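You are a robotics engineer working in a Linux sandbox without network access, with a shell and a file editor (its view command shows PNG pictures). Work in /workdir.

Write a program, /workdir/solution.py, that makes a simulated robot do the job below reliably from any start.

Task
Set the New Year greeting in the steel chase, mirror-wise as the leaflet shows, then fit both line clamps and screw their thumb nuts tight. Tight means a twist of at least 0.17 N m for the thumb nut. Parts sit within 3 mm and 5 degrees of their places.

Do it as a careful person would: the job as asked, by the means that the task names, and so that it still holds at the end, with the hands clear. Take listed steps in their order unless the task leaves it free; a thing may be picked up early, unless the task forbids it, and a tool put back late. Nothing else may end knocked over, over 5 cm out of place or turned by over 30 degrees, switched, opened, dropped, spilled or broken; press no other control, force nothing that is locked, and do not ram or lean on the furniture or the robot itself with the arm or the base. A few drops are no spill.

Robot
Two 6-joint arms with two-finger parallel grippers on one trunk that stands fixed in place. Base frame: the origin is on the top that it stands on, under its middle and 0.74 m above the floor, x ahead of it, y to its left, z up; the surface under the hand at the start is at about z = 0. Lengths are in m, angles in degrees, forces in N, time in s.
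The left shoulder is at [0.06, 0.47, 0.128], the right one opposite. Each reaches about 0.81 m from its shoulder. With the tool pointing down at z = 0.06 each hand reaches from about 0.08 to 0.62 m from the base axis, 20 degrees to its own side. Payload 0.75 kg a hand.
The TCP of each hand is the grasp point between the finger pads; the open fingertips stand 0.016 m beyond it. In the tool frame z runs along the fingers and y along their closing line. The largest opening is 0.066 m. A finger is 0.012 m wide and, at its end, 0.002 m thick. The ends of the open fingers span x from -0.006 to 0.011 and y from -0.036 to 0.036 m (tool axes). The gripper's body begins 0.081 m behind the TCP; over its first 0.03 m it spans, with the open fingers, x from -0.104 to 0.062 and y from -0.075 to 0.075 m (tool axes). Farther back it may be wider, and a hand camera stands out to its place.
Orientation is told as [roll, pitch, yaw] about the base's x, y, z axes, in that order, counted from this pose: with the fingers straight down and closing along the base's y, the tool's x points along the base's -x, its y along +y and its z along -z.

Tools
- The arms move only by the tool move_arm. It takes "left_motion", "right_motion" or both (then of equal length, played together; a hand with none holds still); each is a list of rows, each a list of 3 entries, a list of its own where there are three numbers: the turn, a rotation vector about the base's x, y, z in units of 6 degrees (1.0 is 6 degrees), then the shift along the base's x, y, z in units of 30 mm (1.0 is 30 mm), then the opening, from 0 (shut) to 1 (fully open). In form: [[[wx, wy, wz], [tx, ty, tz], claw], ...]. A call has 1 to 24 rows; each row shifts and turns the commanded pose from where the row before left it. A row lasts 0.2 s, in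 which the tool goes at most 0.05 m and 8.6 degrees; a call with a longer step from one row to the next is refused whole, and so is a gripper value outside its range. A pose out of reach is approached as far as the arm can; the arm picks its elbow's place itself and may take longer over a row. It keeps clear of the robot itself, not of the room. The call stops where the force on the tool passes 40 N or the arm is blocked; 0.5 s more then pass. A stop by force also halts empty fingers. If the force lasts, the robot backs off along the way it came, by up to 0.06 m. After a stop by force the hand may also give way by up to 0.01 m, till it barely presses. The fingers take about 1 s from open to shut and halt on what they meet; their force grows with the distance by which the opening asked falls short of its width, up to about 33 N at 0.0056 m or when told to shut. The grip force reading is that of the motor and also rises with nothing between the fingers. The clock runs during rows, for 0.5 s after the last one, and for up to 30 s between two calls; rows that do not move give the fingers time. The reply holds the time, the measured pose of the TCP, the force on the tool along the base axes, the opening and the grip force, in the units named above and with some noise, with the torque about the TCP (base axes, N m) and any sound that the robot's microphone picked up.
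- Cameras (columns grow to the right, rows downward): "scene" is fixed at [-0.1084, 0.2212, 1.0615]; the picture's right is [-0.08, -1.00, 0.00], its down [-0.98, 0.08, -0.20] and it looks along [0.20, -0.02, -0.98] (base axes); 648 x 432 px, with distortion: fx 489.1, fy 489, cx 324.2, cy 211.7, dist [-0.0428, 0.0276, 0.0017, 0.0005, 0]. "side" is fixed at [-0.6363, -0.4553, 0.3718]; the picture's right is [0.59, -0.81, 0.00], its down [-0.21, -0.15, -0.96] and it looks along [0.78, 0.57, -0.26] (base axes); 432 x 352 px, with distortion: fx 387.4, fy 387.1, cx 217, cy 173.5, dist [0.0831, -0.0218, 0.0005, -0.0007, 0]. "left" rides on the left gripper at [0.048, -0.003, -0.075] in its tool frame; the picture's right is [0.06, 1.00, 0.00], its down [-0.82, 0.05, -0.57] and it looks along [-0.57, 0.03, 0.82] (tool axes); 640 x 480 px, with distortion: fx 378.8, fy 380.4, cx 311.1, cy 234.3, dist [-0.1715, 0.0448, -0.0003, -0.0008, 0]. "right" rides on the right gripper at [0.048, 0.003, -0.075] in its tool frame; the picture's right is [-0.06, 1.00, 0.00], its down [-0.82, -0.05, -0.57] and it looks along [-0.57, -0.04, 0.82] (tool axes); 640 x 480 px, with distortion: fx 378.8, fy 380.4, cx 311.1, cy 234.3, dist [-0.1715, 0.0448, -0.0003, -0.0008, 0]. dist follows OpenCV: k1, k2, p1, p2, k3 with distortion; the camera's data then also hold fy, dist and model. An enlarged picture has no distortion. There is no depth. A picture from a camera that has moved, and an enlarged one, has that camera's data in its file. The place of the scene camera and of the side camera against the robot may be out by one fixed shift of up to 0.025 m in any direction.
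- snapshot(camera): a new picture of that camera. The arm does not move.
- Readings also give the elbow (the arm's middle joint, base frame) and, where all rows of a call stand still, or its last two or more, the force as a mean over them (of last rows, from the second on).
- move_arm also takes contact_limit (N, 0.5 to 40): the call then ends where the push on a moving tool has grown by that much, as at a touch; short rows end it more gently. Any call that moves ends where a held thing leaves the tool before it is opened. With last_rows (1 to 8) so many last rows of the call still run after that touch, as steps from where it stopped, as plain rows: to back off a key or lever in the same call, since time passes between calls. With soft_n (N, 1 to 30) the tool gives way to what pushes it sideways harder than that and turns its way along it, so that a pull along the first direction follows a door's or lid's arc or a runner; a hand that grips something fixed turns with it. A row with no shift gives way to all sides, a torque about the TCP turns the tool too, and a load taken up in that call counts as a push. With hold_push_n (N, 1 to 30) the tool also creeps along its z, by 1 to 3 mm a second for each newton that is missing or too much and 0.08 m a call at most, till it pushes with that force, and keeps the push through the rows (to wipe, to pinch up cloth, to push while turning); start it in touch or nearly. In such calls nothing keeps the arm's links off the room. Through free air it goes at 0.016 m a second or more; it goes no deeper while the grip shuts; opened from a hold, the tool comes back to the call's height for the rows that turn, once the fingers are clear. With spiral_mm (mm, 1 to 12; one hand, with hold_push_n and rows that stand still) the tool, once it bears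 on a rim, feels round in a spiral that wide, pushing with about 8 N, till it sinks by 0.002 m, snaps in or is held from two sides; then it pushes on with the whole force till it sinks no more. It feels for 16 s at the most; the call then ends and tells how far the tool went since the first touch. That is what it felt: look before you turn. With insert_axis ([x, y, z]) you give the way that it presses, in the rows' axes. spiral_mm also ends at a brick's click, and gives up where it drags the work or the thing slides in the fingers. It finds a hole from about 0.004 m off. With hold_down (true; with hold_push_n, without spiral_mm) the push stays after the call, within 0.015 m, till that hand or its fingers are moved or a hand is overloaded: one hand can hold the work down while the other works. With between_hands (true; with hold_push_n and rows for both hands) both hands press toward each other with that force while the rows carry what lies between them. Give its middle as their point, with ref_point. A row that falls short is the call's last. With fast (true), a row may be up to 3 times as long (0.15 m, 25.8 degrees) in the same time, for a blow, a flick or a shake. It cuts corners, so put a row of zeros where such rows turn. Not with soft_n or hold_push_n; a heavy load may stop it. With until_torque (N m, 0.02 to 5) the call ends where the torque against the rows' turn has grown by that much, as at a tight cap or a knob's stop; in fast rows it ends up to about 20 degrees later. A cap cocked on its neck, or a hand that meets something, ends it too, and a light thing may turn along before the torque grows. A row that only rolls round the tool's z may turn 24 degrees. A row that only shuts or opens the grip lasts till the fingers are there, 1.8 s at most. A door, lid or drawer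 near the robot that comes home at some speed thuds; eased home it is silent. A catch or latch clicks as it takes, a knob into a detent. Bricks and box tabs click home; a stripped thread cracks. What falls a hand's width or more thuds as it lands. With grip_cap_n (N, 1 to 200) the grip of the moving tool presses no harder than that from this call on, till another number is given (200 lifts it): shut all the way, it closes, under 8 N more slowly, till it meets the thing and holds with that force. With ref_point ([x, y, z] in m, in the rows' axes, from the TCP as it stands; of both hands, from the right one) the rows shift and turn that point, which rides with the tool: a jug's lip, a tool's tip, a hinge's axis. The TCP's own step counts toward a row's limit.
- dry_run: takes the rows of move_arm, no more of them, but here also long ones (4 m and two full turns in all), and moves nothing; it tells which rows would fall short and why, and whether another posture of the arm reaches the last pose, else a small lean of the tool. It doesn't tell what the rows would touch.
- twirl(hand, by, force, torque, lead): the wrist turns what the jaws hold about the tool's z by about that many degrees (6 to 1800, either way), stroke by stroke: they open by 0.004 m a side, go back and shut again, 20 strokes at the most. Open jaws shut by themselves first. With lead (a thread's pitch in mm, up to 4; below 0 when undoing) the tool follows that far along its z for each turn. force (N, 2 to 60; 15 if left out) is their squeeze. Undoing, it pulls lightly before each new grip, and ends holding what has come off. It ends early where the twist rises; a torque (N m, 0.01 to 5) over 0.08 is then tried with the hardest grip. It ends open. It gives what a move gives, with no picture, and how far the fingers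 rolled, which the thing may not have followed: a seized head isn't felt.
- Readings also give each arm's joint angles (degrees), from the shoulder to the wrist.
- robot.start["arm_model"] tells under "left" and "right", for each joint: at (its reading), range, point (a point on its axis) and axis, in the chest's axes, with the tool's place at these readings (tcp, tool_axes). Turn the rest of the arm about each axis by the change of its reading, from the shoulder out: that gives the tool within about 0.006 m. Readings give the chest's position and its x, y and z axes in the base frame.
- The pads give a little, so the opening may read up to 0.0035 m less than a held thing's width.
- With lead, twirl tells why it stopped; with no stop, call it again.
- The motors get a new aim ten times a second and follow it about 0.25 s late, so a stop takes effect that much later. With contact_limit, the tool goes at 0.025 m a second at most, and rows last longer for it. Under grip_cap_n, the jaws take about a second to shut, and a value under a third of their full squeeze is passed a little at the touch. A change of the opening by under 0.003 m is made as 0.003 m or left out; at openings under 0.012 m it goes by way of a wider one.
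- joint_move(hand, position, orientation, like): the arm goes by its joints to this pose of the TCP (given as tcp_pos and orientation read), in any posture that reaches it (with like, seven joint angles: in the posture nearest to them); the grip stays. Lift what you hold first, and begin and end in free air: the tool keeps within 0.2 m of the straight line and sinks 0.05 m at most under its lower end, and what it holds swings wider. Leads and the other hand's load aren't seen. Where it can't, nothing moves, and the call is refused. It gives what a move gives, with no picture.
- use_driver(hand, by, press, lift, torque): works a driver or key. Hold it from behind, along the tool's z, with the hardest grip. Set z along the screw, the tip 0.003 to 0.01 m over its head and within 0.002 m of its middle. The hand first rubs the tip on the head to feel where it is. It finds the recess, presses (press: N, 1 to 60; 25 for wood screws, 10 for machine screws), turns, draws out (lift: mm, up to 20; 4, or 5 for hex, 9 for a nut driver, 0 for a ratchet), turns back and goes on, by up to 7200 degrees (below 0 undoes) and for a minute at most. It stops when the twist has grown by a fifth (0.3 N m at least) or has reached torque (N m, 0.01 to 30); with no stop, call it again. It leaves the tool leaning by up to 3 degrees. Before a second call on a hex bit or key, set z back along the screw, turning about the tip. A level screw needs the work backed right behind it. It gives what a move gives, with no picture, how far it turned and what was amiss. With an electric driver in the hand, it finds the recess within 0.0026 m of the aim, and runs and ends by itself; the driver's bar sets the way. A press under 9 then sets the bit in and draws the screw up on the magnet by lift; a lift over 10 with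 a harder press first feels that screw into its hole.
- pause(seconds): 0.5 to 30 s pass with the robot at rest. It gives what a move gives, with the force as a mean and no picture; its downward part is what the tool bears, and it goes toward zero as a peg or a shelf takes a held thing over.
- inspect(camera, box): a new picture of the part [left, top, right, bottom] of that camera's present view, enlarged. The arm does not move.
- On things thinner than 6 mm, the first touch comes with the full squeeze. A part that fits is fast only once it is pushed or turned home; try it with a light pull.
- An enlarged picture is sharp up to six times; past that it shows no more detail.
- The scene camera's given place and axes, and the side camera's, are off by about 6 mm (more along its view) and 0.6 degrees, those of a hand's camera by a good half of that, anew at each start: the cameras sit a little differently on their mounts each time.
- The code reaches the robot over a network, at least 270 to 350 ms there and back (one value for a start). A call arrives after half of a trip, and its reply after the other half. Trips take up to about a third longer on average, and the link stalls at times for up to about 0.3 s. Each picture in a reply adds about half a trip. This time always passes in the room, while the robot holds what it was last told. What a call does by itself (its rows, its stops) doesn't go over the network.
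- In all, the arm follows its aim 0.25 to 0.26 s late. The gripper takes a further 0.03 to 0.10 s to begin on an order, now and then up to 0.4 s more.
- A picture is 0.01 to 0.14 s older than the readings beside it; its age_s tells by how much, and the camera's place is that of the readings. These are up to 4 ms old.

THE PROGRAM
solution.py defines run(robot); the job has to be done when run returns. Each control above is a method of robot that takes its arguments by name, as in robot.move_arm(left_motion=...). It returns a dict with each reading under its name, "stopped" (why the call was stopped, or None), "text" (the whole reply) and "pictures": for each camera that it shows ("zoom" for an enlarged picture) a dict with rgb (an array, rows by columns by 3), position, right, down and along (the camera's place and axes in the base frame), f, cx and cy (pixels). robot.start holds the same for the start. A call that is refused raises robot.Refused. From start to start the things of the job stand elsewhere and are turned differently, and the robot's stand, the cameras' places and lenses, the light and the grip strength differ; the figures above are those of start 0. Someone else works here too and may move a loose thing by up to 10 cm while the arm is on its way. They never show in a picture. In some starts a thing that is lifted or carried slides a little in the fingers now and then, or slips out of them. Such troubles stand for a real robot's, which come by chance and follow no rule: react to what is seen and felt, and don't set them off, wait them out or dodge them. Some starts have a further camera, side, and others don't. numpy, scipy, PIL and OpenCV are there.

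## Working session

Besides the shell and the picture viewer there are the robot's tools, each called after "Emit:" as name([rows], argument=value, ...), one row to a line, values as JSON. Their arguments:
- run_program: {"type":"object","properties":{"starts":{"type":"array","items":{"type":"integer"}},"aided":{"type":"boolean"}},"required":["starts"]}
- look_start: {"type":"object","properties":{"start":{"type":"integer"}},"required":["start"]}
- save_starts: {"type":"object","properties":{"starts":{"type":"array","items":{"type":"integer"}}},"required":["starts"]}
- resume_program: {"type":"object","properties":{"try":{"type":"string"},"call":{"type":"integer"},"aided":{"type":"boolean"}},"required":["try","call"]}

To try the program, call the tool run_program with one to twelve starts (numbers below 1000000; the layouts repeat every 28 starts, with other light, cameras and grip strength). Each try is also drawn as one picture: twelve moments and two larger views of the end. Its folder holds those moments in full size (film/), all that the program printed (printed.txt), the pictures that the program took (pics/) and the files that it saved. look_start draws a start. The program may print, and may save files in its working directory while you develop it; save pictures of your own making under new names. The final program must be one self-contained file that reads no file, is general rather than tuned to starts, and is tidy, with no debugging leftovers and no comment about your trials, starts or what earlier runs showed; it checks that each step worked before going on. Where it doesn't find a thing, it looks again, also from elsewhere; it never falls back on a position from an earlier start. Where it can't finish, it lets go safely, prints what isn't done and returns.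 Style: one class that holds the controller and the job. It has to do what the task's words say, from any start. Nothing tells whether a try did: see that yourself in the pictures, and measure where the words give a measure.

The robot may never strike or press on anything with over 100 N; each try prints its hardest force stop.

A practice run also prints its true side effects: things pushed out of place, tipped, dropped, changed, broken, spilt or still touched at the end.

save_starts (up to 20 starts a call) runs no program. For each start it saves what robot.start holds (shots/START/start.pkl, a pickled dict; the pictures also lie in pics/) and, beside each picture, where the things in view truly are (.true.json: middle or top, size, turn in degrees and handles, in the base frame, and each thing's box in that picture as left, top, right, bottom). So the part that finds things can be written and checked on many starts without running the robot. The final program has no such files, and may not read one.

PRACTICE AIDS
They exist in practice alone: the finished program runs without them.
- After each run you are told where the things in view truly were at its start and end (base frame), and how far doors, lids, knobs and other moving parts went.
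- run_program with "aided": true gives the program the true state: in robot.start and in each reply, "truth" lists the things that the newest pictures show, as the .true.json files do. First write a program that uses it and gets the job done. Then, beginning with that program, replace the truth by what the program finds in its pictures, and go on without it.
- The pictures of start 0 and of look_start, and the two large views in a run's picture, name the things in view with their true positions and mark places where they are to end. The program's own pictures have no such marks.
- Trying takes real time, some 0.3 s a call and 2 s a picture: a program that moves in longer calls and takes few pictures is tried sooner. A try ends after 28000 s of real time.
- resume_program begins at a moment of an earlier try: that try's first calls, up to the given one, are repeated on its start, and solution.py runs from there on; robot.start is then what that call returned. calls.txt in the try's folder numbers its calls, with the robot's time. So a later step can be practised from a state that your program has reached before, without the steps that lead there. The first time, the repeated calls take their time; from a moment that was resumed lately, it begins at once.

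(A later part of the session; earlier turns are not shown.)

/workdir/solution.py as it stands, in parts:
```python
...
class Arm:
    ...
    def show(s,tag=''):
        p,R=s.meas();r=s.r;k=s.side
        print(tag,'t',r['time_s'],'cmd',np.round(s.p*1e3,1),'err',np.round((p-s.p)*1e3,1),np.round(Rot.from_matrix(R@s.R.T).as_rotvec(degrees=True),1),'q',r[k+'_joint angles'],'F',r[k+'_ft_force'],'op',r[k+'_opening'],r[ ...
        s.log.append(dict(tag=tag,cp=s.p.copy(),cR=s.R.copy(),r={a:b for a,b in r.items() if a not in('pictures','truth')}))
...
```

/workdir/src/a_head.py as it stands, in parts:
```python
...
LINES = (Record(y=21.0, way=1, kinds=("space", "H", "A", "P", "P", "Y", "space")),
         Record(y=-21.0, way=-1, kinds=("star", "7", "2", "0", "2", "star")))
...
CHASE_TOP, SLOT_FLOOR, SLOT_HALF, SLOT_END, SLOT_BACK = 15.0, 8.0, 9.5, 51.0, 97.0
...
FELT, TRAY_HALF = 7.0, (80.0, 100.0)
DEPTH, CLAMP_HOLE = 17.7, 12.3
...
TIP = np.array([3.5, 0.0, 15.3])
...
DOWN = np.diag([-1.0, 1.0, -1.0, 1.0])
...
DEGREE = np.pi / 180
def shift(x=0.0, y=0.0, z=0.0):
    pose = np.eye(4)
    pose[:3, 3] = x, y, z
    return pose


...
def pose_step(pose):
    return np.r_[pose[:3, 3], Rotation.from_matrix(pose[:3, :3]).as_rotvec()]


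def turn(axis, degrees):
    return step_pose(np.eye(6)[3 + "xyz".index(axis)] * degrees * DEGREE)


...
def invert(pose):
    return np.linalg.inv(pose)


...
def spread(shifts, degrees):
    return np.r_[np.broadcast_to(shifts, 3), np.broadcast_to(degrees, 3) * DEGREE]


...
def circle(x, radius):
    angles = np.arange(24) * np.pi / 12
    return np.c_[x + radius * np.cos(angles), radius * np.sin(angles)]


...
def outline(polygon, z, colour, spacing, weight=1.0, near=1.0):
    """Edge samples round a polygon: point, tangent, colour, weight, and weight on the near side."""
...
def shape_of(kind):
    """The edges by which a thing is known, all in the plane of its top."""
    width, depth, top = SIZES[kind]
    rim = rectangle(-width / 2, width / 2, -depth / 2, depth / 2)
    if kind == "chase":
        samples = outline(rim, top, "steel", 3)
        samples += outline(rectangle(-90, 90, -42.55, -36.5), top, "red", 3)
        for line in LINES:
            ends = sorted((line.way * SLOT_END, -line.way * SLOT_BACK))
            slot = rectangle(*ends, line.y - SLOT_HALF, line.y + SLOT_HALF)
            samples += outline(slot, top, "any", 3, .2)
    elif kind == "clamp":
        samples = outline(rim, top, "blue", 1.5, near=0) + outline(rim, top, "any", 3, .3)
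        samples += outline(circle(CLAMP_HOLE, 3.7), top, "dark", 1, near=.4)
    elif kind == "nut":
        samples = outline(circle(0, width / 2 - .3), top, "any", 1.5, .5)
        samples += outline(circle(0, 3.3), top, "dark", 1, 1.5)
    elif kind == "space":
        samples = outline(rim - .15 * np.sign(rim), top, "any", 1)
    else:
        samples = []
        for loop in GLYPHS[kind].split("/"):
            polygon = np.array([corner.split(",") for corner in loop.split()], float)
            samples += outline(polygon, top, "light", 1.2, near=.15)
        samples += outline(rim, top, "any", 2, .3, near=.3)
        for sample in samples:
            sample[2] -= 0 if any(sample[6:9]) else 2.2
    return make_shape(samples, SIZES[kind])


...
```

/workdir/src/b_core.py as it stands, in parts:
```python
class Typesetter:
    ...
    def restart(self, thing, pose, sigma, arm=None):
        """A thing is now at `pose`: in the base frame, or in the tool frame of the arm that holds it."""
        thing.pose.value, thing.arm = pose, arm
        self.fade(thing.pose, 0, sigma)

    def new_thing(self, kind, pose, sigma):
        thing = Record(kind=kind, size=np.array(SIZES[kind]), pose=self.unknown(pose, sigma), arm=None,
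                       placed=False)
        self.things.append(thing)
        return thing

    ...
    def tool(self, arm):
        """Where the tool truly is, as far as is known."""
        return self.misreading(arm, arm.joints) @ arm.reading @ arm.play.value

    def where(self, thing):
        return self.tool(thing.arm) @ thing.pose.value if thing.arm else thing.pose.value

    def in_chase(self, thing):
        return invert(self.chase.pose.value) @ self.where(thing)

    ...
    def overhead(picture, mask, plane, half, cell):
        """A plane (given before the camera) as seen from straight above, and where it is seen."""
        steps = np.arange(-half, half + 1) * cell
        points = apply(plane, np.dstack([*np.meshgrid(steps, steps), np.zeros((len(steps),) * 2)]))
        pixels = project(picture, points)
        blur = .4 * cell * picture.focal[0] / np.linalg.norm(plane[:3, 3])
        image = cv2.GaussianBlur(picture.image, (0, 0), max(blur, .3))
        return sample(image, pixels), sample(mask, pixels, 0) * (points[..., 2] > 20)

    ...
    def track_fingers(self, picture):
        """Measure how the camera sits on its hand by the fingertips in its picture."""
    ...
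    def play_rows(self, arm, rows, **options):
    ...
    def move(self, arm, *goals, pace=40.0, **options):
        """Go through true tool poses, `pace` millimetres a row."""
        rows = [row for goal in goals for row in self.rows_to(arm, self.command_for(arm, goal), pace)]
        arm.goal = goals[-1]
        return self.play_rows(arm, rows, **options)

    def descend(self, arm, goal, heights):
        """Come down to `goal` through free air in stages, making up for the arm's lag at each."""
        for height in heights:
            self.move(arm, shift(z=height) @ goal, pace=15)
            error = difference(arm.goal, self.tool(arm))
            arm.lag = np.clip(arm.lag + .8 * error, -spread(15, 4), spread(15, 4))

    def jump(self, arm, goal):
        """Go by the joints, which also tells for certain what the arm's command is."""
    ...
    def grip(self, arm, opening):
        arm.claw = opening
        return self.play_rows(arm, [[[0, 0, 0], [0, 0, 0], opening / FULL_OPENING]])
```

```bash
cd /workdir && python3 - <<'E'
p='src/a_head.py';s=open(p).read()
s=s.replace('''outline(circle(CLAMP_HOLE, 3.7), top, "dark", 1, near=.4)''','''outline(circle(CLAMP_HOLE, 3.7)[::-1], top, "light", 1, near=.4)''')
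s=s.replace('''outline(circle(0, 3.3), top, "dark", 1, 1.5)''','''outline(circle(0, 3.3)[::-1], top, "light", 1, 1.5)''')
s=s.replace('''        samples += outline(rim, top, "any", 2, .3, near=.3)
        for sample in samples:
            sample[2] -= 0 if any(sample[6:9]) else 2.2
''','''        samples += outline(rim, top - 2.2, "any", 2, .3, near=.3)
''')
open(p,'w').write(s)
E
cat > dev/tail.py <<'E'

# ======================= dev only
import pickle, json, time, traceback
np.set_printoptions(precision=2, suppress=True, linewidth=200)
class Spy:
    def __init__(s, robot):
        s.r=robot; s.start=robot.start; s.Refused=robot.Refused; s.log=[]; s.t=0; s.last=robot.start
    def __getattr__(s, name):
        def call(**kw):
            try: r=getattr(s.r,name)(**kw)
            except s.Refused as e:
                s.log.append((name,kw,e.args)); note('REFUSED',name,e); raise
            s.t=r.get('time_s',s.t)
            if 'left_opening' in r: s.last=r
            s.log.append((name,kw,{k:v for k,v in r.items() if k not in('pictures',)}))
            if r.get('stopped'): note('STOP',name,r['stopped'])
            if 'ound' in r.get('text','') and name!='dry_run': note('TEXT',[l for l in r['text'].split('\n') if 'ound' in l])
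            return r
        return call
NOTES=[];SPY=None;FITS=[]
def note(*a):
    NOTES.append(f'[{len(SPY.log) if SPY else 0} {SPY.t if SPY else 0:.0f}s] '+' '.join(str(x) for x in a))
def six(T):
    v=pose_step(T); v[3:]/=DEGREE; return v
class Dev(Typesetter):
    def fit(self, picture, mask, shape, seen, expected, covariance, spans):
        f=super().fit(picture, mask, shape, seen, expected, covariance, spans)
        kind=[k for k,v in self.shapes.items() if v is shape]
        self.lastfit=f
        FITS.append(dict(call=getattr(picture,'call',0),kind=kind[0] if kind else 'fingers',start=seen,expected=expected,cov=covariance,seen=f.seen,share=f.share,shown=f.shown,surprise=f.surprise,spans=spans,op=picture.arm.opening if picture.arm else 0,mask=cv2.imencode('.png',(mask*255).astype(np.uint8))[1]))
        return f
    def look(self, arm):
        p=super().look(arm); p.call=len(SPY.log); return p
    def track(self, picture, thing, *a, **k):
        g=super().track(picture, thing, *a, **k); f=self.lastfit
        note('  track',thing.kind,'held' if thing.arm else '','OK' if g else 'FAIL',f'share {f.share:.2f} shown {f.shown:.2f} surp {f.surprise:.1f}',f.step/spread(1,1))
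        return g
def dev_run(robot, body):
    global SPY
    SPY=Spy(robot); job=None; t0=time.process_time()
    try:
        job=Dev(SPY); body(job)
    except Exception:
        note(traceback.format_exc()); print(traceback.format_exc()[-600:])
    if job:
        for a in job.arms: note(a.name,'offsets',a.offsets.value/DEGREE,'seat',a.seat.value[:3,3])
    open('notes.txt','w').write('\n'.join(NOTES)+'\n'); pickle.dump(dict(log=SPY.log,fits=FITS),open('log.pkl','wb'))
    print('cpu',round(time.process_time()-t0))
E
cat > dev/exp1.py <<'E'
def hand(spot, flip, tilt=0):
    return spot @ turn('z', flip) @ turn('y', -tilt) @ DOWN @ shift(*-TIP)
def natural(arm, spot):
    return 0 if spot[:2,0] @ (spot[:2,3]-arm.shoulder[:2]) > 0 else 180
def body(job):
    T=SPY.start['truth']
    P=lambda t,z: shift(t['centre'][0]*1e3,t['centre'][1]*1e3,z)@turn('z',t['yaw'])
    job.chase=job.new_thing('chase',P(T[0],0),spread((5,5,.2),(.05,.05,2)))
    names={'blank':'space','h':'H','a':'A','p':'P','y':'Y','star':'star','two':'2','nought':'0','seven':'7','line':'clamp'}
    for t in T[1:]:
        w=t['name'].split();job.new_thing(names.get(w[0]) or names[w[1]],P(t,FELT),spread((4,4,.2),(.1,.1,3)))
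    park=lambda a: shift(330,440*a.side,160)@DOWN
    for a in job.arms[::-1]: job.jump(a,park(a))
    C=lambda:job.chase.pose.value
    a=job.arms[0]
    fl=natural(a,C())
    for k,(x,z,yaw) in enumerate(((-30,110,0),(-20,60,35),(0,50,-30))):
        g=hand(C()@turn('z',fl)@shift(x,0,z),yaw)
        (job.jump if k==0 else job.move)(a,shift(z=15)@g); job.descend(a,g,[0])
        p=job.look(a)
        if k==0: note('fingers',job.track_fingers(p),a.seat.value[:3,3])
        job.track(p,job.chase,25 if k==0 else 0,range(-8,9,2))
    note('chase',six(C()))
    def state(tag,th):
        r=SPY.last
        note(tag,'pose',six(job.in_chase(th)),'err',six(invert(C())@job.tool(a)@invert(a.goal)@C())[3:],(invert(C())[:3,:3]@(job.tool(a)-a.goal)[:3,3]),'F',invert(C())[:3,:3]@r[a.name+'_ft_force'],'op',a.opening,r[a.name+'_grip_force'])
    line=LINES[0];edge=SLOT_END
    for n,kind in enumerate(('space','H','A','P','Y')):
        th=[t for t in job.things if t.kind==kind and not t.placed and job.where(t)[1,3]>50][0]
        depth=9 if kind=='space' else 11
        gp=lambda:hand(job.where(th)@shift(z=th.size[2]-depth),fl)
        a.claw=36
        job.move(a,shift(z=65)@a.goal if n==0 else a.goal,shift(z=60)@gp());job.descend(a,gp(),[35])
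        job.track(job.look(a),th,12,range(-12,13,4))
        job.descend(a,gp(),[14,0]);note('at grip',six(invert(job.tool(a))@job.where(th)@DOWN))
        job.track(job.look(a),th)
        job.grip(a,0);note('gripped',a.opening,SPY.last[a.name+'_grip_force'])
        off=invert(job.tool(a))@job.where(th);note('offset',six(off@DOWN))
        off=invert(hand(shift(z=0),fl))@shift(); off[:3,3]=(invert(job.tool(a))@job.where(th))[:3,3]*(1,0,1)
        job.restart(th,off,spread((1.5,.3,1.2),(.8,2,.5)),a)
        x=edge-th.size[0]/2-5
        put=lambda dx=0,dy=0,z=SLOT_FLOOR,roll=0:C()@shift(x+dx,line.y+dy,z)@turn('x',roll)@invert(th.pose.value)
        job.move(a,shift(z=65)@a.goal,put(z=65));job.descend(a,put(),[30])
        p=job.look(a);job.track(p,th,4,range(-4,5,2));job.track(p,job.chase);note('offset',six(th.pose.value@DOWN))
        job.descend(a,put(),[20,11]);state('above',th)
        p=job.look(a);job.track(p,job.chase);state('above seen',th)
        if n%2==0:
            job.move(a,put(z=SLOT_FLOOR-1),pace=3);state('straight',th)
        else:
            job.move(a,put(dy=-2,z=17,roll=-3),put(dy=-2,z=11,roll=-3),pace=3);state('rim',th)
            job.move(a,put(dy=1.5,z=10,roll=-3),pace=1);state('drag',th)
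            job.move(a,put(dy=.5,z=SLOT_FLOOR-1),pace=2);state('down',th)
        p=job.look(a);job.track(p,th);job.track(p,job.chase);state('seen',th)
        if job.in_chase(th)[2,3]>11:
            r=job.play_rows(a,[[[0,0,0],[0,0,0],0]]*3,hold_push_n=8,spiral_mm=3);note(r['text']);state('spiral',th)
            p=job.look(a);job.track(p,th);job.track(p,job.chase);state('seen',th)
            g=job.tool(a);a.aim=a.reading;a.goal=g
            job.play_rows(a,[[[0,0,0],[*(C()[:3,0]*2/30)],0]]*3)
        else:
            job.move(a,put(dx=6,z=SLOT_FLOOR-.5),pace=2)
        state('slid',th)
        p=job.look(a);job.track(p,th);job.track(p,job.chase);state('seen',th)
        w=job.where(th);job.grip(a,28);job.restart(th,w,spread((1.5,.7,1.5),(1,1,1)));th.placed=True
        job.move(a,shift(z=55)@a.goal);job.jump(a,a.goal);job.descend(a,a.goal,[-15])
        p=job.look(a);job.track(p,job.chase);job.track(p,th,4,range(-4,5,2));note('PLACED',kind,six(job.in_chase(th)),'chase',six(C()))
        edge=job.in_chase(th)[0,3]-th.size[0]/2
        a.goal=shift(z=25)@a.goal
    job.move(a,shift(z=60)@a.goal)
def run(robot): dev_run(robot,body)
E
cat src/a_head.py src/b_core.py dev/tail.py dev/exp1.py > solution.py && cat > dev/fake.py <<'E'
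"""kinematic fake robot: catches plain errors"""
import sys,pickle,json,numpy as np,os,importlib.util
from scipy.spatial.transform import Rotation as Rot
class Fake:
    class Refused(Exception): pass
    def __init__(s,n):
        s.start=pickle.load(open(f'/workdir/shots/{n}/start.pkl','rb'));s.start['truth']=json.load(open(f'/workdir/shots/{n}/pics/000_scene.true.json'))['things'];s.r={k:v for k,v in s.start.items() if k!='pictures'}
    def joint_move(s,hand,position,orientation,like=None):
        s.r[hand+'_tcp_pos']=position;s.r[hand+'_orientation']=orientation;s.r[hand+'_joint angles']=like;return dict(s.r)
    def move_arm(s,**k):
        for h in('left','right'):
            for w,t,c in k.get(h+'_motion',[]):
                assert np.linalg.norm(w)*6<=8.6 and np.linalg.norm(t)*30<=50,(w,t)
                s.r[h+'_tcp_pos']=list(np.array(s.r[h+'_tcp_pos'])+np.array(t)*.03);s.r[h+'_orientation']=list((Rot.from_rotvec(np.array(w)*6,degrees=True)*Rot.from_euler('xyz',s.r[h+'_orientation'],True)).as_euler('xyz',True));s.r[h+'_opening']=max(c*.066,.017)
        return dict(s.r)
    def snapshot(s,camera): return dict(pictures={camera:s.start['pictures'][camera]})
    def __getattr__(s,n): return lambda **k:dict(s.r)
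if __name__=='__main__':
    sp=importlib.util.spec_from_file_location('sol','/workdir/solution.py');m=importlib.util.module_from_spec(sp);sp.loader.exec_module(m);os.chdir('/workdir/tmp');m.run(Fake(int(sys.argv[1])))
E
python3 dev/fake.py 0; tail -5 tmp/notes.txt
```

```text
cpu 2
[125 0s]   track chase  FAIL share 0.00 shown 0.39 surp 0.1 [-0.68  0.49 -0.29  0.07  0.11 -0.1 ]
[125 0s]   track Y  FAIL share 0.01 shown 0.68 surp 0.1 [-1.31  1.01 -0.11  0.12  0.21 -0.01]
[125 0s] PLACED Y [-10.7  21.    7.5   0.   -0.    0. ] chase [ 193.   18.    0.   -0.   -0. -102.]
[126 0s] left offsets [0. 0. 0. 0. 0. 0.] seat [ 53.15  -2.17 -77.16]
[126 0s] right offsets [0. 0. 0. 0. 0. 0.] seat [ 48.    2.4 -75. ]
```

Emit:
run_program(starts=[0,20], aided=true)

```text
start 0: the program ran to its end; ended at 182 s after 132 calls; force stops 0; side effects: none; picture: runs/009_start0/film.png
truly, at the start (base frame, m): steel type chase middle [0.193, 0.018, 0.015], turned -102.0 degrees; blank spacer middle [0.129, -0.194, 0.017], turned -100.0 degrees; letter h type middle [0.18, 0.332, 0.019], turned -84.0 degrees; letter a type middle [0.086, 0.27, 0.019], turned -84.0 degrees; letter p type middle [0.08, -0.186, 0.019], turned -100.0 degrees; letter p type middle [0.031, 0.317, 0.019], turned -84.0 degrees; letter y type middle [0.141, 0.223, 0.019], turned -84.0 degrees; blank spacer middle [0.042, 0.213, 0.017], turned -84.0 degrees; line clamp middle [0.188, 0.258, 0.013], turned -84.0 degrees; star type middle [0.071, -0.237, 0.019], turned -100.0 degrees; figure two type middle [0.12, -0.246, 0.019], turned -100.0 degrees; figure nought type middle [0.013, -0.28, 0.019], turned -100.0 degrees; figure two type middle [0.036, 0.265, 0.019], turned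 -84.0 degrees; figure seven type middle [0.031, -0.177, 0.019], turned -100.0 degrees; star type middle [0.081, 0.322, 0.019], turned -84.0 degrees; line clamp middle [0.174, -0.23, 0.013], turned -100.0 degrees
truly, at the end (base frame, m): steel type chase middle [0.193, 0.018, 0.015], turned -102.0 degrees; blank spacer middle [0.129, -0.194, 0.017], turned -100.0 degrees; letter h type middle [0.207, -0.018, 0.02], turned -101.0 degrees; letter a type middle [0.211, 0.0, 0.02], turned -102.0 degrees; letter p type middle [0.08, -0.186, 0.019], turned -100.0 degrees; letter p type middle [0.215, 0.019, 0.02], turned -101.0 degrees; letter y type middle [0.219, 0.039, 0.02], turned -102.0 degrees; blank spacer middle [0.204, -0.031, 0.018], turned -102.0 degrees; line clamp middle [0.188, 0.258, 0.013], turned -84.0 degrees; star type middle [0.071, -0.237, 0.019], turned -100.0 degrees; figure two type middle [0.12, -0.246, 0.019], turned -100.0 degrees; figure nought type middle [0.013, -0.28, 0.019], turned -100.0 degrees; figure two type middle [0.036, 0.265, 0.019], turned -84.0 degrees; figure seven type middle [0.031, -0.177, 0.019], turned -100.0 degrees; star type middle [0.081, 0.322, 0.019], turned -84.0 degrees; line clamp middle [0.174, -0.23, 0.013], turned -100.0 degrees
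cpu 3

start 20: the program ran to its end; ended at 149 s after 126 calls; force stops 0; side effects: none; picture: runs/009_start20/film.png
truly, at the start (base frame, m): steel type chase middle [0.27, 0.054, 0.015], turned -88.0 degrees; blank spacer middle [0.172, -0.105, 0.017], turned -91.0 degrees; letter h type middle [0.324, 0.351, 0.019], turned -94.0 degrees; letter a type middle [0.22, 0.306, 0.019], turned -94.0 degrees; letter p type middle [0.122, -0.104, 0.019], turned -91.0 degrees; letter p type middle [0.174, 0.361, 0.019], turned -94.0 degrees; letter y type middle [0.267, 0.251, 0.019], turned -94.0 degrees; blank spacer middle [0.167, 0.258, 0.017], turned -94.0 degrees; line clamp middle [0.318, 0.276, 0.013], turned -94.0 degrees; star type middle [0.121, -0.156, 0.019], turned -91.0 degrees; figure two type middle [0.171, -0.157, 0.019], turned -91.0 degrees; figure nought type middle [0.07, -0.206, 0.019], turned -91.0 degrees; figure two type middle [0.17, 0.309, 0.019], turned -94.0 degrees; figure seven type middle [0.073, -0.103, 0.019], turned -91.0 degrees; star type middle [0.224, 0.358, 0.019], turned -94.0 degrees; line clamp middle [0.222, -0.134, 0.013], turned -91.0 degrees
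truly, at the end (base frame, m): steel type chase middle [0.27, 0.054, 0.015], turned -88.0 degrees; blank spacer middle [0.172, -0.105, 0.017], turned -91.0 degrees; letter h type middle [0.293, 0.023, 0.02], turned -88.0 degrees; letter a type middle [0.292, 0.042, 0.02], turned -88.0 degrees; letter p type middle [0.122, -0.104, 0.019], turned -91.0 degrees; letter p type middle [0.291, 0.06, 0.02], turned -88.0 degrees; letter y type middle [0.29, 0.077, 0.02], turned -88.0 degrees; blank spacer middle [0.293, 0.009, 0.018], turned -87.0 degrees; line clamp middle [0.318, 0.276, 0.013], turned -94.0 degrees; star type middle [0.121, -0.156, 0.019], turned -91.0 degrees; figure two type middle [0.171, -0.157, 0.019], turned -91.0 degrees; figure nought type middle [0.07, -0.206, 0.019], turned -91.0 degrees; figure two type middle [0.17, 0.309, 0.019], turned -94.0 degrees; figure seven type middle [0.073, -0.103, 0.019], turned -91.0 degrees; star type middle [0.224, 0.358, 0.019], turned -94.0 degrees; line clamp middle [0.222, -0.134, 0.013], turned -91.0 degrees
cpu 2
```

```bash
cd /workdir; cat $(ls -d runs/*_start20 | tail -1)/notes.txt
```

```text
[5 6s] fingers True [ 47.76  -1.13 -74.71]
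[5 6s]   track chase  OK share 0.99 shown 0.82 surp 2.0 [ 3.72 -4.96  3.74 -2.18 -1.65  5.39]
[8 10s]   track chase  OK share 0.98 shown 0.50 surp 2.4 [-0.08 -0.98 -0.9  -0.08  0.16  0.04]
[11 14s]   track chase  OK share 0.95 shown 0.62 surp 1.2 [-0.28 -0.13  0.46 -0.19  0.11  0.02]
[11 14s] chase [271.25  56.64   0.01  -0.01   0.01 -87.59]
[14 18s]   track space  OK share 0.96 shown 1.00 surp 0.9 [-2.34 -0.47  0.44 -0.01  0.03  0.08]
[16 21s] at grip [ 4.75 -0.95 24.83  0.1  -0.1  -0.03]
[17 21s]   track space  OK share 0.88 shown 1.00 surp 1.4 [-0.07  0.33 -0.51 -0.06 -0.03 -0.05]
[18 23s] gripped 17.0 31.0
[18 23s] offset [ 4.61 -0.42 24.54  0.16 -0.14  0.02]
[21 27s]   track space held OK share 1.00 shown 0.46 surp 1.0 [-0.58 -0.   -0.78 -0.22  0.9   0.19]
[21 27s]   track chase  OK share 0.94 shown 0.27 surp 0.8 [-0.56  0.13  0.05 -0.01  0.06 -0.02]
[21 27s] offset [ 5.19  0.   25.31  0.22  0.88 -0.18]
[23 30s] above pose [41.83 20.77 19.37 -0.11 -0.05  0.09] err [-0.11 -0.05  0.09] [ 0.7  -0.18  0.37] F [2.54 0.89 3.8 ] op 17.0 30.7
[24 30s]   track chase  OK share 0.79 shown 0.26 surp 1.7 [-0.17 -0.03 -0.35  0.    0.01  0.01]
[24 30s] above seen pose [42.01 20.79 19.72 -0.11 -0.07  0.08] err [-0.11 -0.07  0.13] [ 0.74 -0.08  0.73] F [2.54 0.89 3.8 ] op 17.0 30.7
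[25 32s] straight pose [41.83 20.96  7.73 -0.14 -0.17 -0.02] err [-0.14 -0.17 -0.02] [0.65 0.02 0.74] F [1.13 0.55 2.6 ] op 17.0 30.7
[26 32s]   track space held OK share 0.95 shown 0.46 surp 0.8 [-0.    0.    0.01  0.11  0.08 -0.06]
[26 32s]   track chase  OK share 0.78 shown 0.23 surp 0.5 [ 0.01 -0.06  0.04  0.01 -0.01 -0.02]
[26 32s] seen pose [41.82 21.03  7.69 -0.04 -0.08 -0.06] err [-0.15 -0.17 -0.02] [0.65 0.08 0.69] F [1.13 0.55 2.6 ] op 17.0 30.7
[27 34s] slid pose [44.52 21.28  7.03 -0.13  0.02 -0.03] err [-0.13  0.02 -0.03] [-2.57  0.34 -0.47] F [-13.6  -6.5   1.9] op 17.0 30.7
[28 34s]   track space held OK share 0.89 shown 0.46 surp 0.4 [-0.    0.    0.02  0.08  0.01 -0.03]
[28 34s]   track chase  OK share 0.78 shown 0.23 surp 0.9 [-0.1  -0.02 -0.07  0.   -0.01  0.  ]
[28 34s] seen pose [44.63 21.3   7.11 -0.06  0.04 -0.07] err [-0.14  0.03 -0.03] [-2.58  0.3  -0.41] F [-13.6  -6.5   1.9] op 17.0 30.7
[33 40s]   track chase  OK share 0.98 shown 0.27 surp 2.0 [ 0.2   0.36  0.52  0.03 -0.01  0.02]
[33 40s]   track space  OK share 0.97 shown 1.00 surp 1.3 [ 0.65  0.5   1.66 -0.24 -0.36  0.44]
[33 40s] PLACED space [45.07 21.64  8.75 -0.31 -0.31  0.26] chase [270.57  56.79   0.    -0.     0.01 -87.43]
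[36 44s]   track H  OK share 0.89 shown 0.74 surp 1.1 [-3.57 -1.64 -0.39  0.    0.04  0.18]
[38 47s] at grip [ 3.49 -0.92 27.87  0.16  0.23  0.21]
[39 47s]   track H  OK share 0.77 shown 0.74 surp 1.0 [ 0.3  -0.25 -0.12  0.05  0.08 -0.09]
[40 49s] gripped 17.0 30.5
[40 49s] offset [ 3.15 -0.79 27.59 -0.01  0.3   0.29]
[43 53s]   track H held OK share 0.64 shown 0.51 surp 0.5 [-0.4   0.01 -0.15  0.    0.86  0.06]
[43 53s]   track chase  OK share 0.94 shown 0.28 surp 0.5 [-0.28 -0.12  0.09 -0.02  0.05 -0.01]
[43 53s] offset [ 3.54  0.01 27.74  0.    0.85 -0.06]
[45 56s] above pose [26.72 20.9  19.51 -0.02  0.04  0.35] err [-0.02  0.04  0.35] [ 0.07 -0.07  0.51] F [1.1  0.05 3.8 ] op 17.0 30.8
[46 56s]   track chase  OK share 0.81 shown 0.25 surp 1.5 [-0.26  0.21 -0.16 -0.02  0.02 -0.01]
[46 56s] above seen pose [26.97 20.69 19.69  0.01  0.02  0.37] err [0.01 0.02 0.42] [ 0.29 -0.3   0.7 ] F [1.1  0.05 3.8 ] op 17.0 30.8
[47 58s] rim pose [26.57 17.14 15.3  -2.61 -0.38 -0.21] err [ 0.39 -0.38 -0.2 ] [-0.28 -2.06  4.33] F [-11.09  -6.     6.9 ] op 17.0 30.9
[48 59s] drag pose [28.91 19.33 15.34 -2.7  -0.67 -0.31] err [ 0.3  -0.67 -0.3 ] [ 1.92 -3.33  5.38] F [-11.83  -6.86   7.  ] op 17.0 30.9
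[49 61s] down pose [28.27 21.28  7.35 -0.23 -0.18 -0.13] err [-0.23 -0.18 -0.13] [ 1.51 -0.12  0.35] F [ 6.06  3.42 10.9 ] op 17.0 30.8
[50 61s]   track H held OK share 0.96 shown 0.53 surp 1.2 [ 0.15 -0.01  0.01 -0.07 -0.2   0.08]
[50 61s]   track chase  OK share 0.78 shown 0.23 surp 1.4 [ 0.03 -0.15 -0.32  0.01 -0.03  0.02]
[50 61s] seen pose [28.39 21.41  7.65 -0.31 -0.36 -0.06] err [-0.24 -0.17 -0.15] [1.43 0.02 0.65] F [ 6.06  3.42 10.9 ] op 17.0 30.8
[51 63s] slid pose [31.65 21.22  7.67 -0.   -0.24 -0.14] err [-0.   -0.24 -0.14] [-1.14  0.21  0.19] F [-12.96  -5.31   2.1 ] op 17.0 30.7
[52 63s]   track H held OK share 0.69 shown 0.53 surp 0.7 [-0.11  0.01  0.02  0.01  0.31  0.04]
[52 63s]   track chase  OK share 0.78 shown 0.23 surp 1.9 [-0.13 -0.18  0.05 -0.02  0.01 -0.02]
[52 63s] seen pose [31.66 21.42  7.66  0.04  0.06 -0.07] err [ 0.03 -0.24 -0.23] [-1.11  0.39  0.15] F [-12.95  -5.34   2.1 ] op 17.0 30.7
[57 68s]   track chase  OK share 0.97 shown 0.28 surp 3.2 [ 0.55  0.23  0.88  0.   -0.05 -0.04]
[57 68s]   track H  OK share 0.94 shown 0.74 surp 1.1 [ 0.22 -0.05 -0.73  0.01  0.96  0.1 ]
[57 68s] PLACED H [31.62 21.34  6.93  0.05  1.    0.04] chase [270.64  56.54   0.04  -0.     0.02 -87.49]
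[60 72s]   track A  OK share 0.93 shown 0.72 surp 0.8 [-3.05 -0.61 -0.1  -0.01  0.01  0.03]
[62 75s] at grip [ 3.93 -0.88 28.   -0.15  0.04  0.16]
[63 75s]   track A  OK share 0.95 shown 0.72 surp 0.2 [-0.01 -0.07 -0.05  0.01  0.02  0.05]
[64 77s] gripped 17.0 31.4
[64 77s] offset [ 3.82 -0.82 27.56 -0.19 -0.05 -0.29]
[67 81s]   track A held OK share 0.91 shown 0.49 surp 0.3 [-0.22 -0.02 -0.02 -0.02  0.49  0.04]
[67 81s]   track chase  OK share 0.95 shown 0.28 surp 0.6 [-0.29  0.08 -0.02 -0.01  0.06 -0.  ]
[67 81s] offset [ 4.05 -0.02 27.58  0.02  0.48 -0.04]
[69 84s] above pose [ 9.49 21.36 19.03  0.12 -0.01  0.18] err [ 0.12 -0.01  0.18] [0.11 0.32 0.03] F [1.15 1.15 4.3 ] op 17.0 31.1
[70 84s]   track chase  OK share 0.81 shown 0.26 surp 1.6 [-0.25 -0.13 -0.23 -0.01  0.04 -0.02]
[70 84s] above seen pose [ 9.71 21.49 19.27  0.13 -0.06  0.21] err [ 0.12 -0.06  0.21] [0.32 0.45 0.28] F [1.15 1.15 4.3 ] op 17.0 31.1
[71 86s] straight pose [ 8.81 20.4   7.75  0.09 -0.07  0.21] err [ 0.09 -0.07  0.21] [-0.59 -0.63  0.75] F [2.08 1.81 8.3 ] op 17.0 31.3
[72 86s]   track A held OK share 0.93 shown 0.49 surp 0.3 [-0.07 -0.02  0.09 -0.06  0.05  0.09]
[72 86s]   track chase  OK share 0.80 shown 0.24 surp 2.7 [-0.11 -0.52  0.06  0.    0.01 -0.01]
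[72 86s] seen pose [ 8.85 20.89  7.78  0.02 -0.04  0.31] err [ 0.07 -0.09  0.28] [-0.5  -0.14  0.7 ] F [2.08 1.8  8.3 ] op 17.0 31.3
[73 88s] slid pose [12.77 21.36  7.67  0.13 -0.13  0.12] err [ 0.13 -0.13  0.12] [-2.66  0.31  0.18] F [-11.84  -5.07   4.1 ] op 17.0 30.7
[74 88s]   track A held OK share 0.95 shown 0.49 surp 0.3 [-0.02 -0.01  0.02 -0.03  0.03  0.08]
[74 88s]   track chase  OK share 0.79 shown 0.24 surp 2.4 [-0.08  0.24 -0.15  0.02  0.    0.  ]
[74 88s] seen pose [12.83 21.12  7.84  0.08 -0.11  0.21] err [ 0.11 -0.14  0.26] [-2.56  0.04  0.32] F [-11.85  -5.04   4.1 ] op 17.0 30.7
[79 93s]   track chase  OK share 0.94 shown 0.30 surp 0.7 [ 0.13  0.16 -0.04  0.01 -0.01 -0.04]
[79 93s]   track A  OK share 0.93 shown 0.72 surp 0.5 [ 0.49 -0.07 -0.54 -0.22  0.07  0.08]
[79 93s] PLACED A [13.28 21.05  7.31 -0.13 -0.04  0.29] chase [270.53  56.39   0.06  -0.01   0.03 -87.28]
[82 98s]   track P  OK share 0.91 shown 0.74 surp 0.7 [-2.78 -0.72 -0.03 -0.    0.01  0.09]
[84 101s] at grip [ 4.68 -1.25 34.12  0.06  0.12 -0.01]
[85 101s]   track P  OK share 0.78 shown 0.74 surp 1.3 [-0.02 -0.42 -0.39  0.06  0.    0.12]
[86 103s] gripped 17.0 31.4
[86 103s] offset [ 3.99 -1.37 33.92 -0.11  0.11 -0.13]
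[89 107s]   track P held OK share 0.65 shown 0.51 surp 0.4 [-0.03 -0.01 -0.25  0.03  0.62 -0.  ]
[89 107s]   track chase  OK share 0.98 shown 0.32 surp 0.7 [-0.04  0.3   0.24  0.01  0.03 -0.02]
[89 107s] offset [ 4.02 -0.01 34.16 -0.03  0.62  0.  ]
[91 110s] above pose [-7.39 19.92 19.09 -0.12 -0.03 -0.19] err [-0.12 -0.03 -0.19] [ 0.22 -1.01  0.09] F [2.25 1.09 2.6 ] op 17.0 31.0
[92 110s]   track chase  OK share 0.85 shown 0.29 surp 1.5 [-0.18 -0.26 -0.15 -0.01  0.04 -0.  ]
[92 110s] above seen pose [-7.22 20.17 19.24 -0.12 -0.07 -0.19] err [-0.13 -0.07 -0.18] [ 0.37 -0.77  0.25] F [2.25 1.09 2.6 ] op 17.0 31.0
[93 112s] rim pose [-9.02 18.13 14.1  -2.75 -0.19 -0.04] err [ 0.25 -0.19 -0.03] [-1.51 -1.01  3.12] F [-8.11 -4.23  8.6 ] op 17.0 31.1
[94 114s] drag pose [-7.98 19.03 14.03 -2.94 -0.4   0.15] err [ 0.06 -0.4   0.16] [-0.6  -3.5   4.06] F [-10.83  -6.7    9.89] op 17.0 31.1
[95 115s] down pose [-7.1  21.11  6.42 -0.26  0.01  0.03] err [-0.26  0.01  0.03] [ 0.53 -0.24 -0.58] F [ 4.66  3.28 12.3 ] op 17.0 30.7
[96 115s]   track P held OK share 0.98 shown 0.51 surp 1.4 [-0.    0.01  0.21  0.04 -0.01 -0.05]
[96 115s]   track chase  OK share 0.80 shown 0.27 surp 1.8 [-0.08 -0.25 -0.3  -0.01  0.    0.04]
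[96 115s] seen pose [-7.01 21.38  6.94 -0.21 -0.   -0.06] err [-0.25  0.    0.01] [ 0.6  -0.   -0.28] F [ 4.66  3.28 12.3 ] op 17.0 30.7
[97 117s] slid pose [-4.63 21.33  6.88  0.    0.   -0.15] err [ 0.    0.   -0.15] [-3.01  0.32 -0.62] F [-11.16  -5.28   4.99] op 17.0 31.1
[98 117s]   track P held OK share 0.98 shown 0.51 surp 0.7 [-0.09 -0.    0.08 -0.01  0.21  0.03]
[98 117s]   track chase  OK share 0.79 shown 0.26 surp 0.8 [-0.02  0.01 -0.06  0.   -0.02 -0.02]
[98 117s] seen pose [-4.71 21.31  7.02 -0.01  0.23 -0.1 ] err [-0.    0.02 -0.12] [-2.99  0.3  -0.56] F [-11.16  -5.28   4.99] op 17.0 31.1
[103 122s]   track chase  OK share 0.99 shown 0.34 surp 0.8 [ 0.01  0.28 -0.01  0.02  0.   -0.02]
[103 122s]   track P  OK share 0.91 shown 0.74 surp 0.2 [ 0.01  0.    0.19 -0.05  0.01  0.17]
[103 122s] PLACED P [-4.71 21.3   7.22 -0.06  0.23  0.09] chase [270.54  56.27   0.07  -0.02   0.04 -87.31]
[106 126s]   track Y  OK share 0.93 shown 0.68 surp 0.6 [-2.02 -0.99 -0.01 -0.    0.01  0.12]
[108 129s] at grip [ 4.13 -1.39 27.22  0.07  0.23 -0.04]
[109 129s]   track Y  OK share 0.95 shown 0.68 surp 0.3 [-0.07 -0.04 -0.01  0.01 -0.    0.08]
[110 131s] gripped 17.0 30.8
[110 131s] offset [ 3.78 -1.26 26.45 -0.04  0.14 -0.13]
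[113 134s]   track Y held OK share 0.90 shown 0.39 surp 0.5 [-0.38  0.02 -0.29 -0.01  0.58 -0.03]
[113 134s]   track chase  OK share 0.95 shown 0.31 surp 0.7 [-0.13 -0.02  0.16 -0.03  0.06 -0.07]
[113 134s] offset [ 4.17  0.01 26.74  0.    0.58  0.03]
[115 137s] above pose [-24.68  21.28  19.02   0.08   0.1    0.  ] err [0.08 0.1  0.  ] [0.34 0.25 0.01] F [1.16 1.24 3.3 ] op 17.0 31.2
[116 137s]   track chase  OK share 0.82 shown 0.29 surp 2.8 [-0.19 -0.54 -0.19 -0.01  0.02  0.04]
[116 137s] above seen pose [-24.47  21.84  19.21   0.09   0.07  -0.04] err [ 0.08  0.07 -0.02] [0.51 0.79 0.21] F [1.16 1.24 3.3 ] op 17.0 31.2
[117 139s] straight pose [-25.34  20.95   7.3   -0.04   0.06  -0.02] err [-0.04  0.06 -0.02] [-0.35 -0.03  0.3 ] F [0.51 0.17 3.7 ] op 17.0 31.6
[118 139s]   track Y held OK share 0.96 shown 0.40 surp 0.3 [-0.1   0.01  0.03  0.05  0.23 -0.04]
[118 139s]   track chase  OK share 0.82 shown 0.27 surp 0.8 [-0.07  0.1  -0.1  -0.02  0.    0.03]
[118 139s] seen pose [-25.37  20.87   7.44   0.03   0.28  -0.09] err [-0.02  0.06 -0.06] [-0.29 -0.12  0.4 ] F [0.51 0.17 3.7 ] op 17.0 31.6
[119 141s] slid pose [-22.24  21.39   7.31   0.03   0.29  -0.18] err [ 0.03  0.29 -0.18] [-3.15  0.36 -0.2 ] F [-11.1   -3.89   3.89] op 17.0 31.0
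[120 141s]   track Y held OK share 0.96 shown 0.40 surp 0.2 [-0.07  0.01  0.06  0.03  0.08 -0.02]
[120 141s]   track chase  OK share 0.81 shown 0.27 surp 1.0 [-0.01 -0.03 -0.09  0.   -0.   -0.03]
[120 141s] seen pose [-22.31  21.41   7.47   0.06   0.36  -0.16] err [ 0.03  0.28 -0.14] [-3.15  0.38 -0.11] F [-11.1   -3.89   3.89] op 17.0 31.0
[125 147s]   track chase  OK share 0.98 shown 0.36 surp 0.7 [ 0.07  0.16 -0.14  0.01  0.02 -0.02]
[125 147s]   track Y  OK share 0.92 shown 0.68 surp 0.2 [ 0.31 -0.01 -0.19 -0.05  0.07  0.01]
[125 147s] PLACED Y [-22.02  21.39   7.28   0.02   0.43  -0.14] chase [270.54  56.28   0.08  -0.02   0.05 -87.32]
[126 149s] left offsets [ 0.7   0.25  0.09 -2.84  0.03 -3.29] seat [ 47.8   -1.06 -74.67]
[126 149s] right offsets [0. 0. 0. 0. 0. 0.] seat [ 48.    2.4 -75. ]
```

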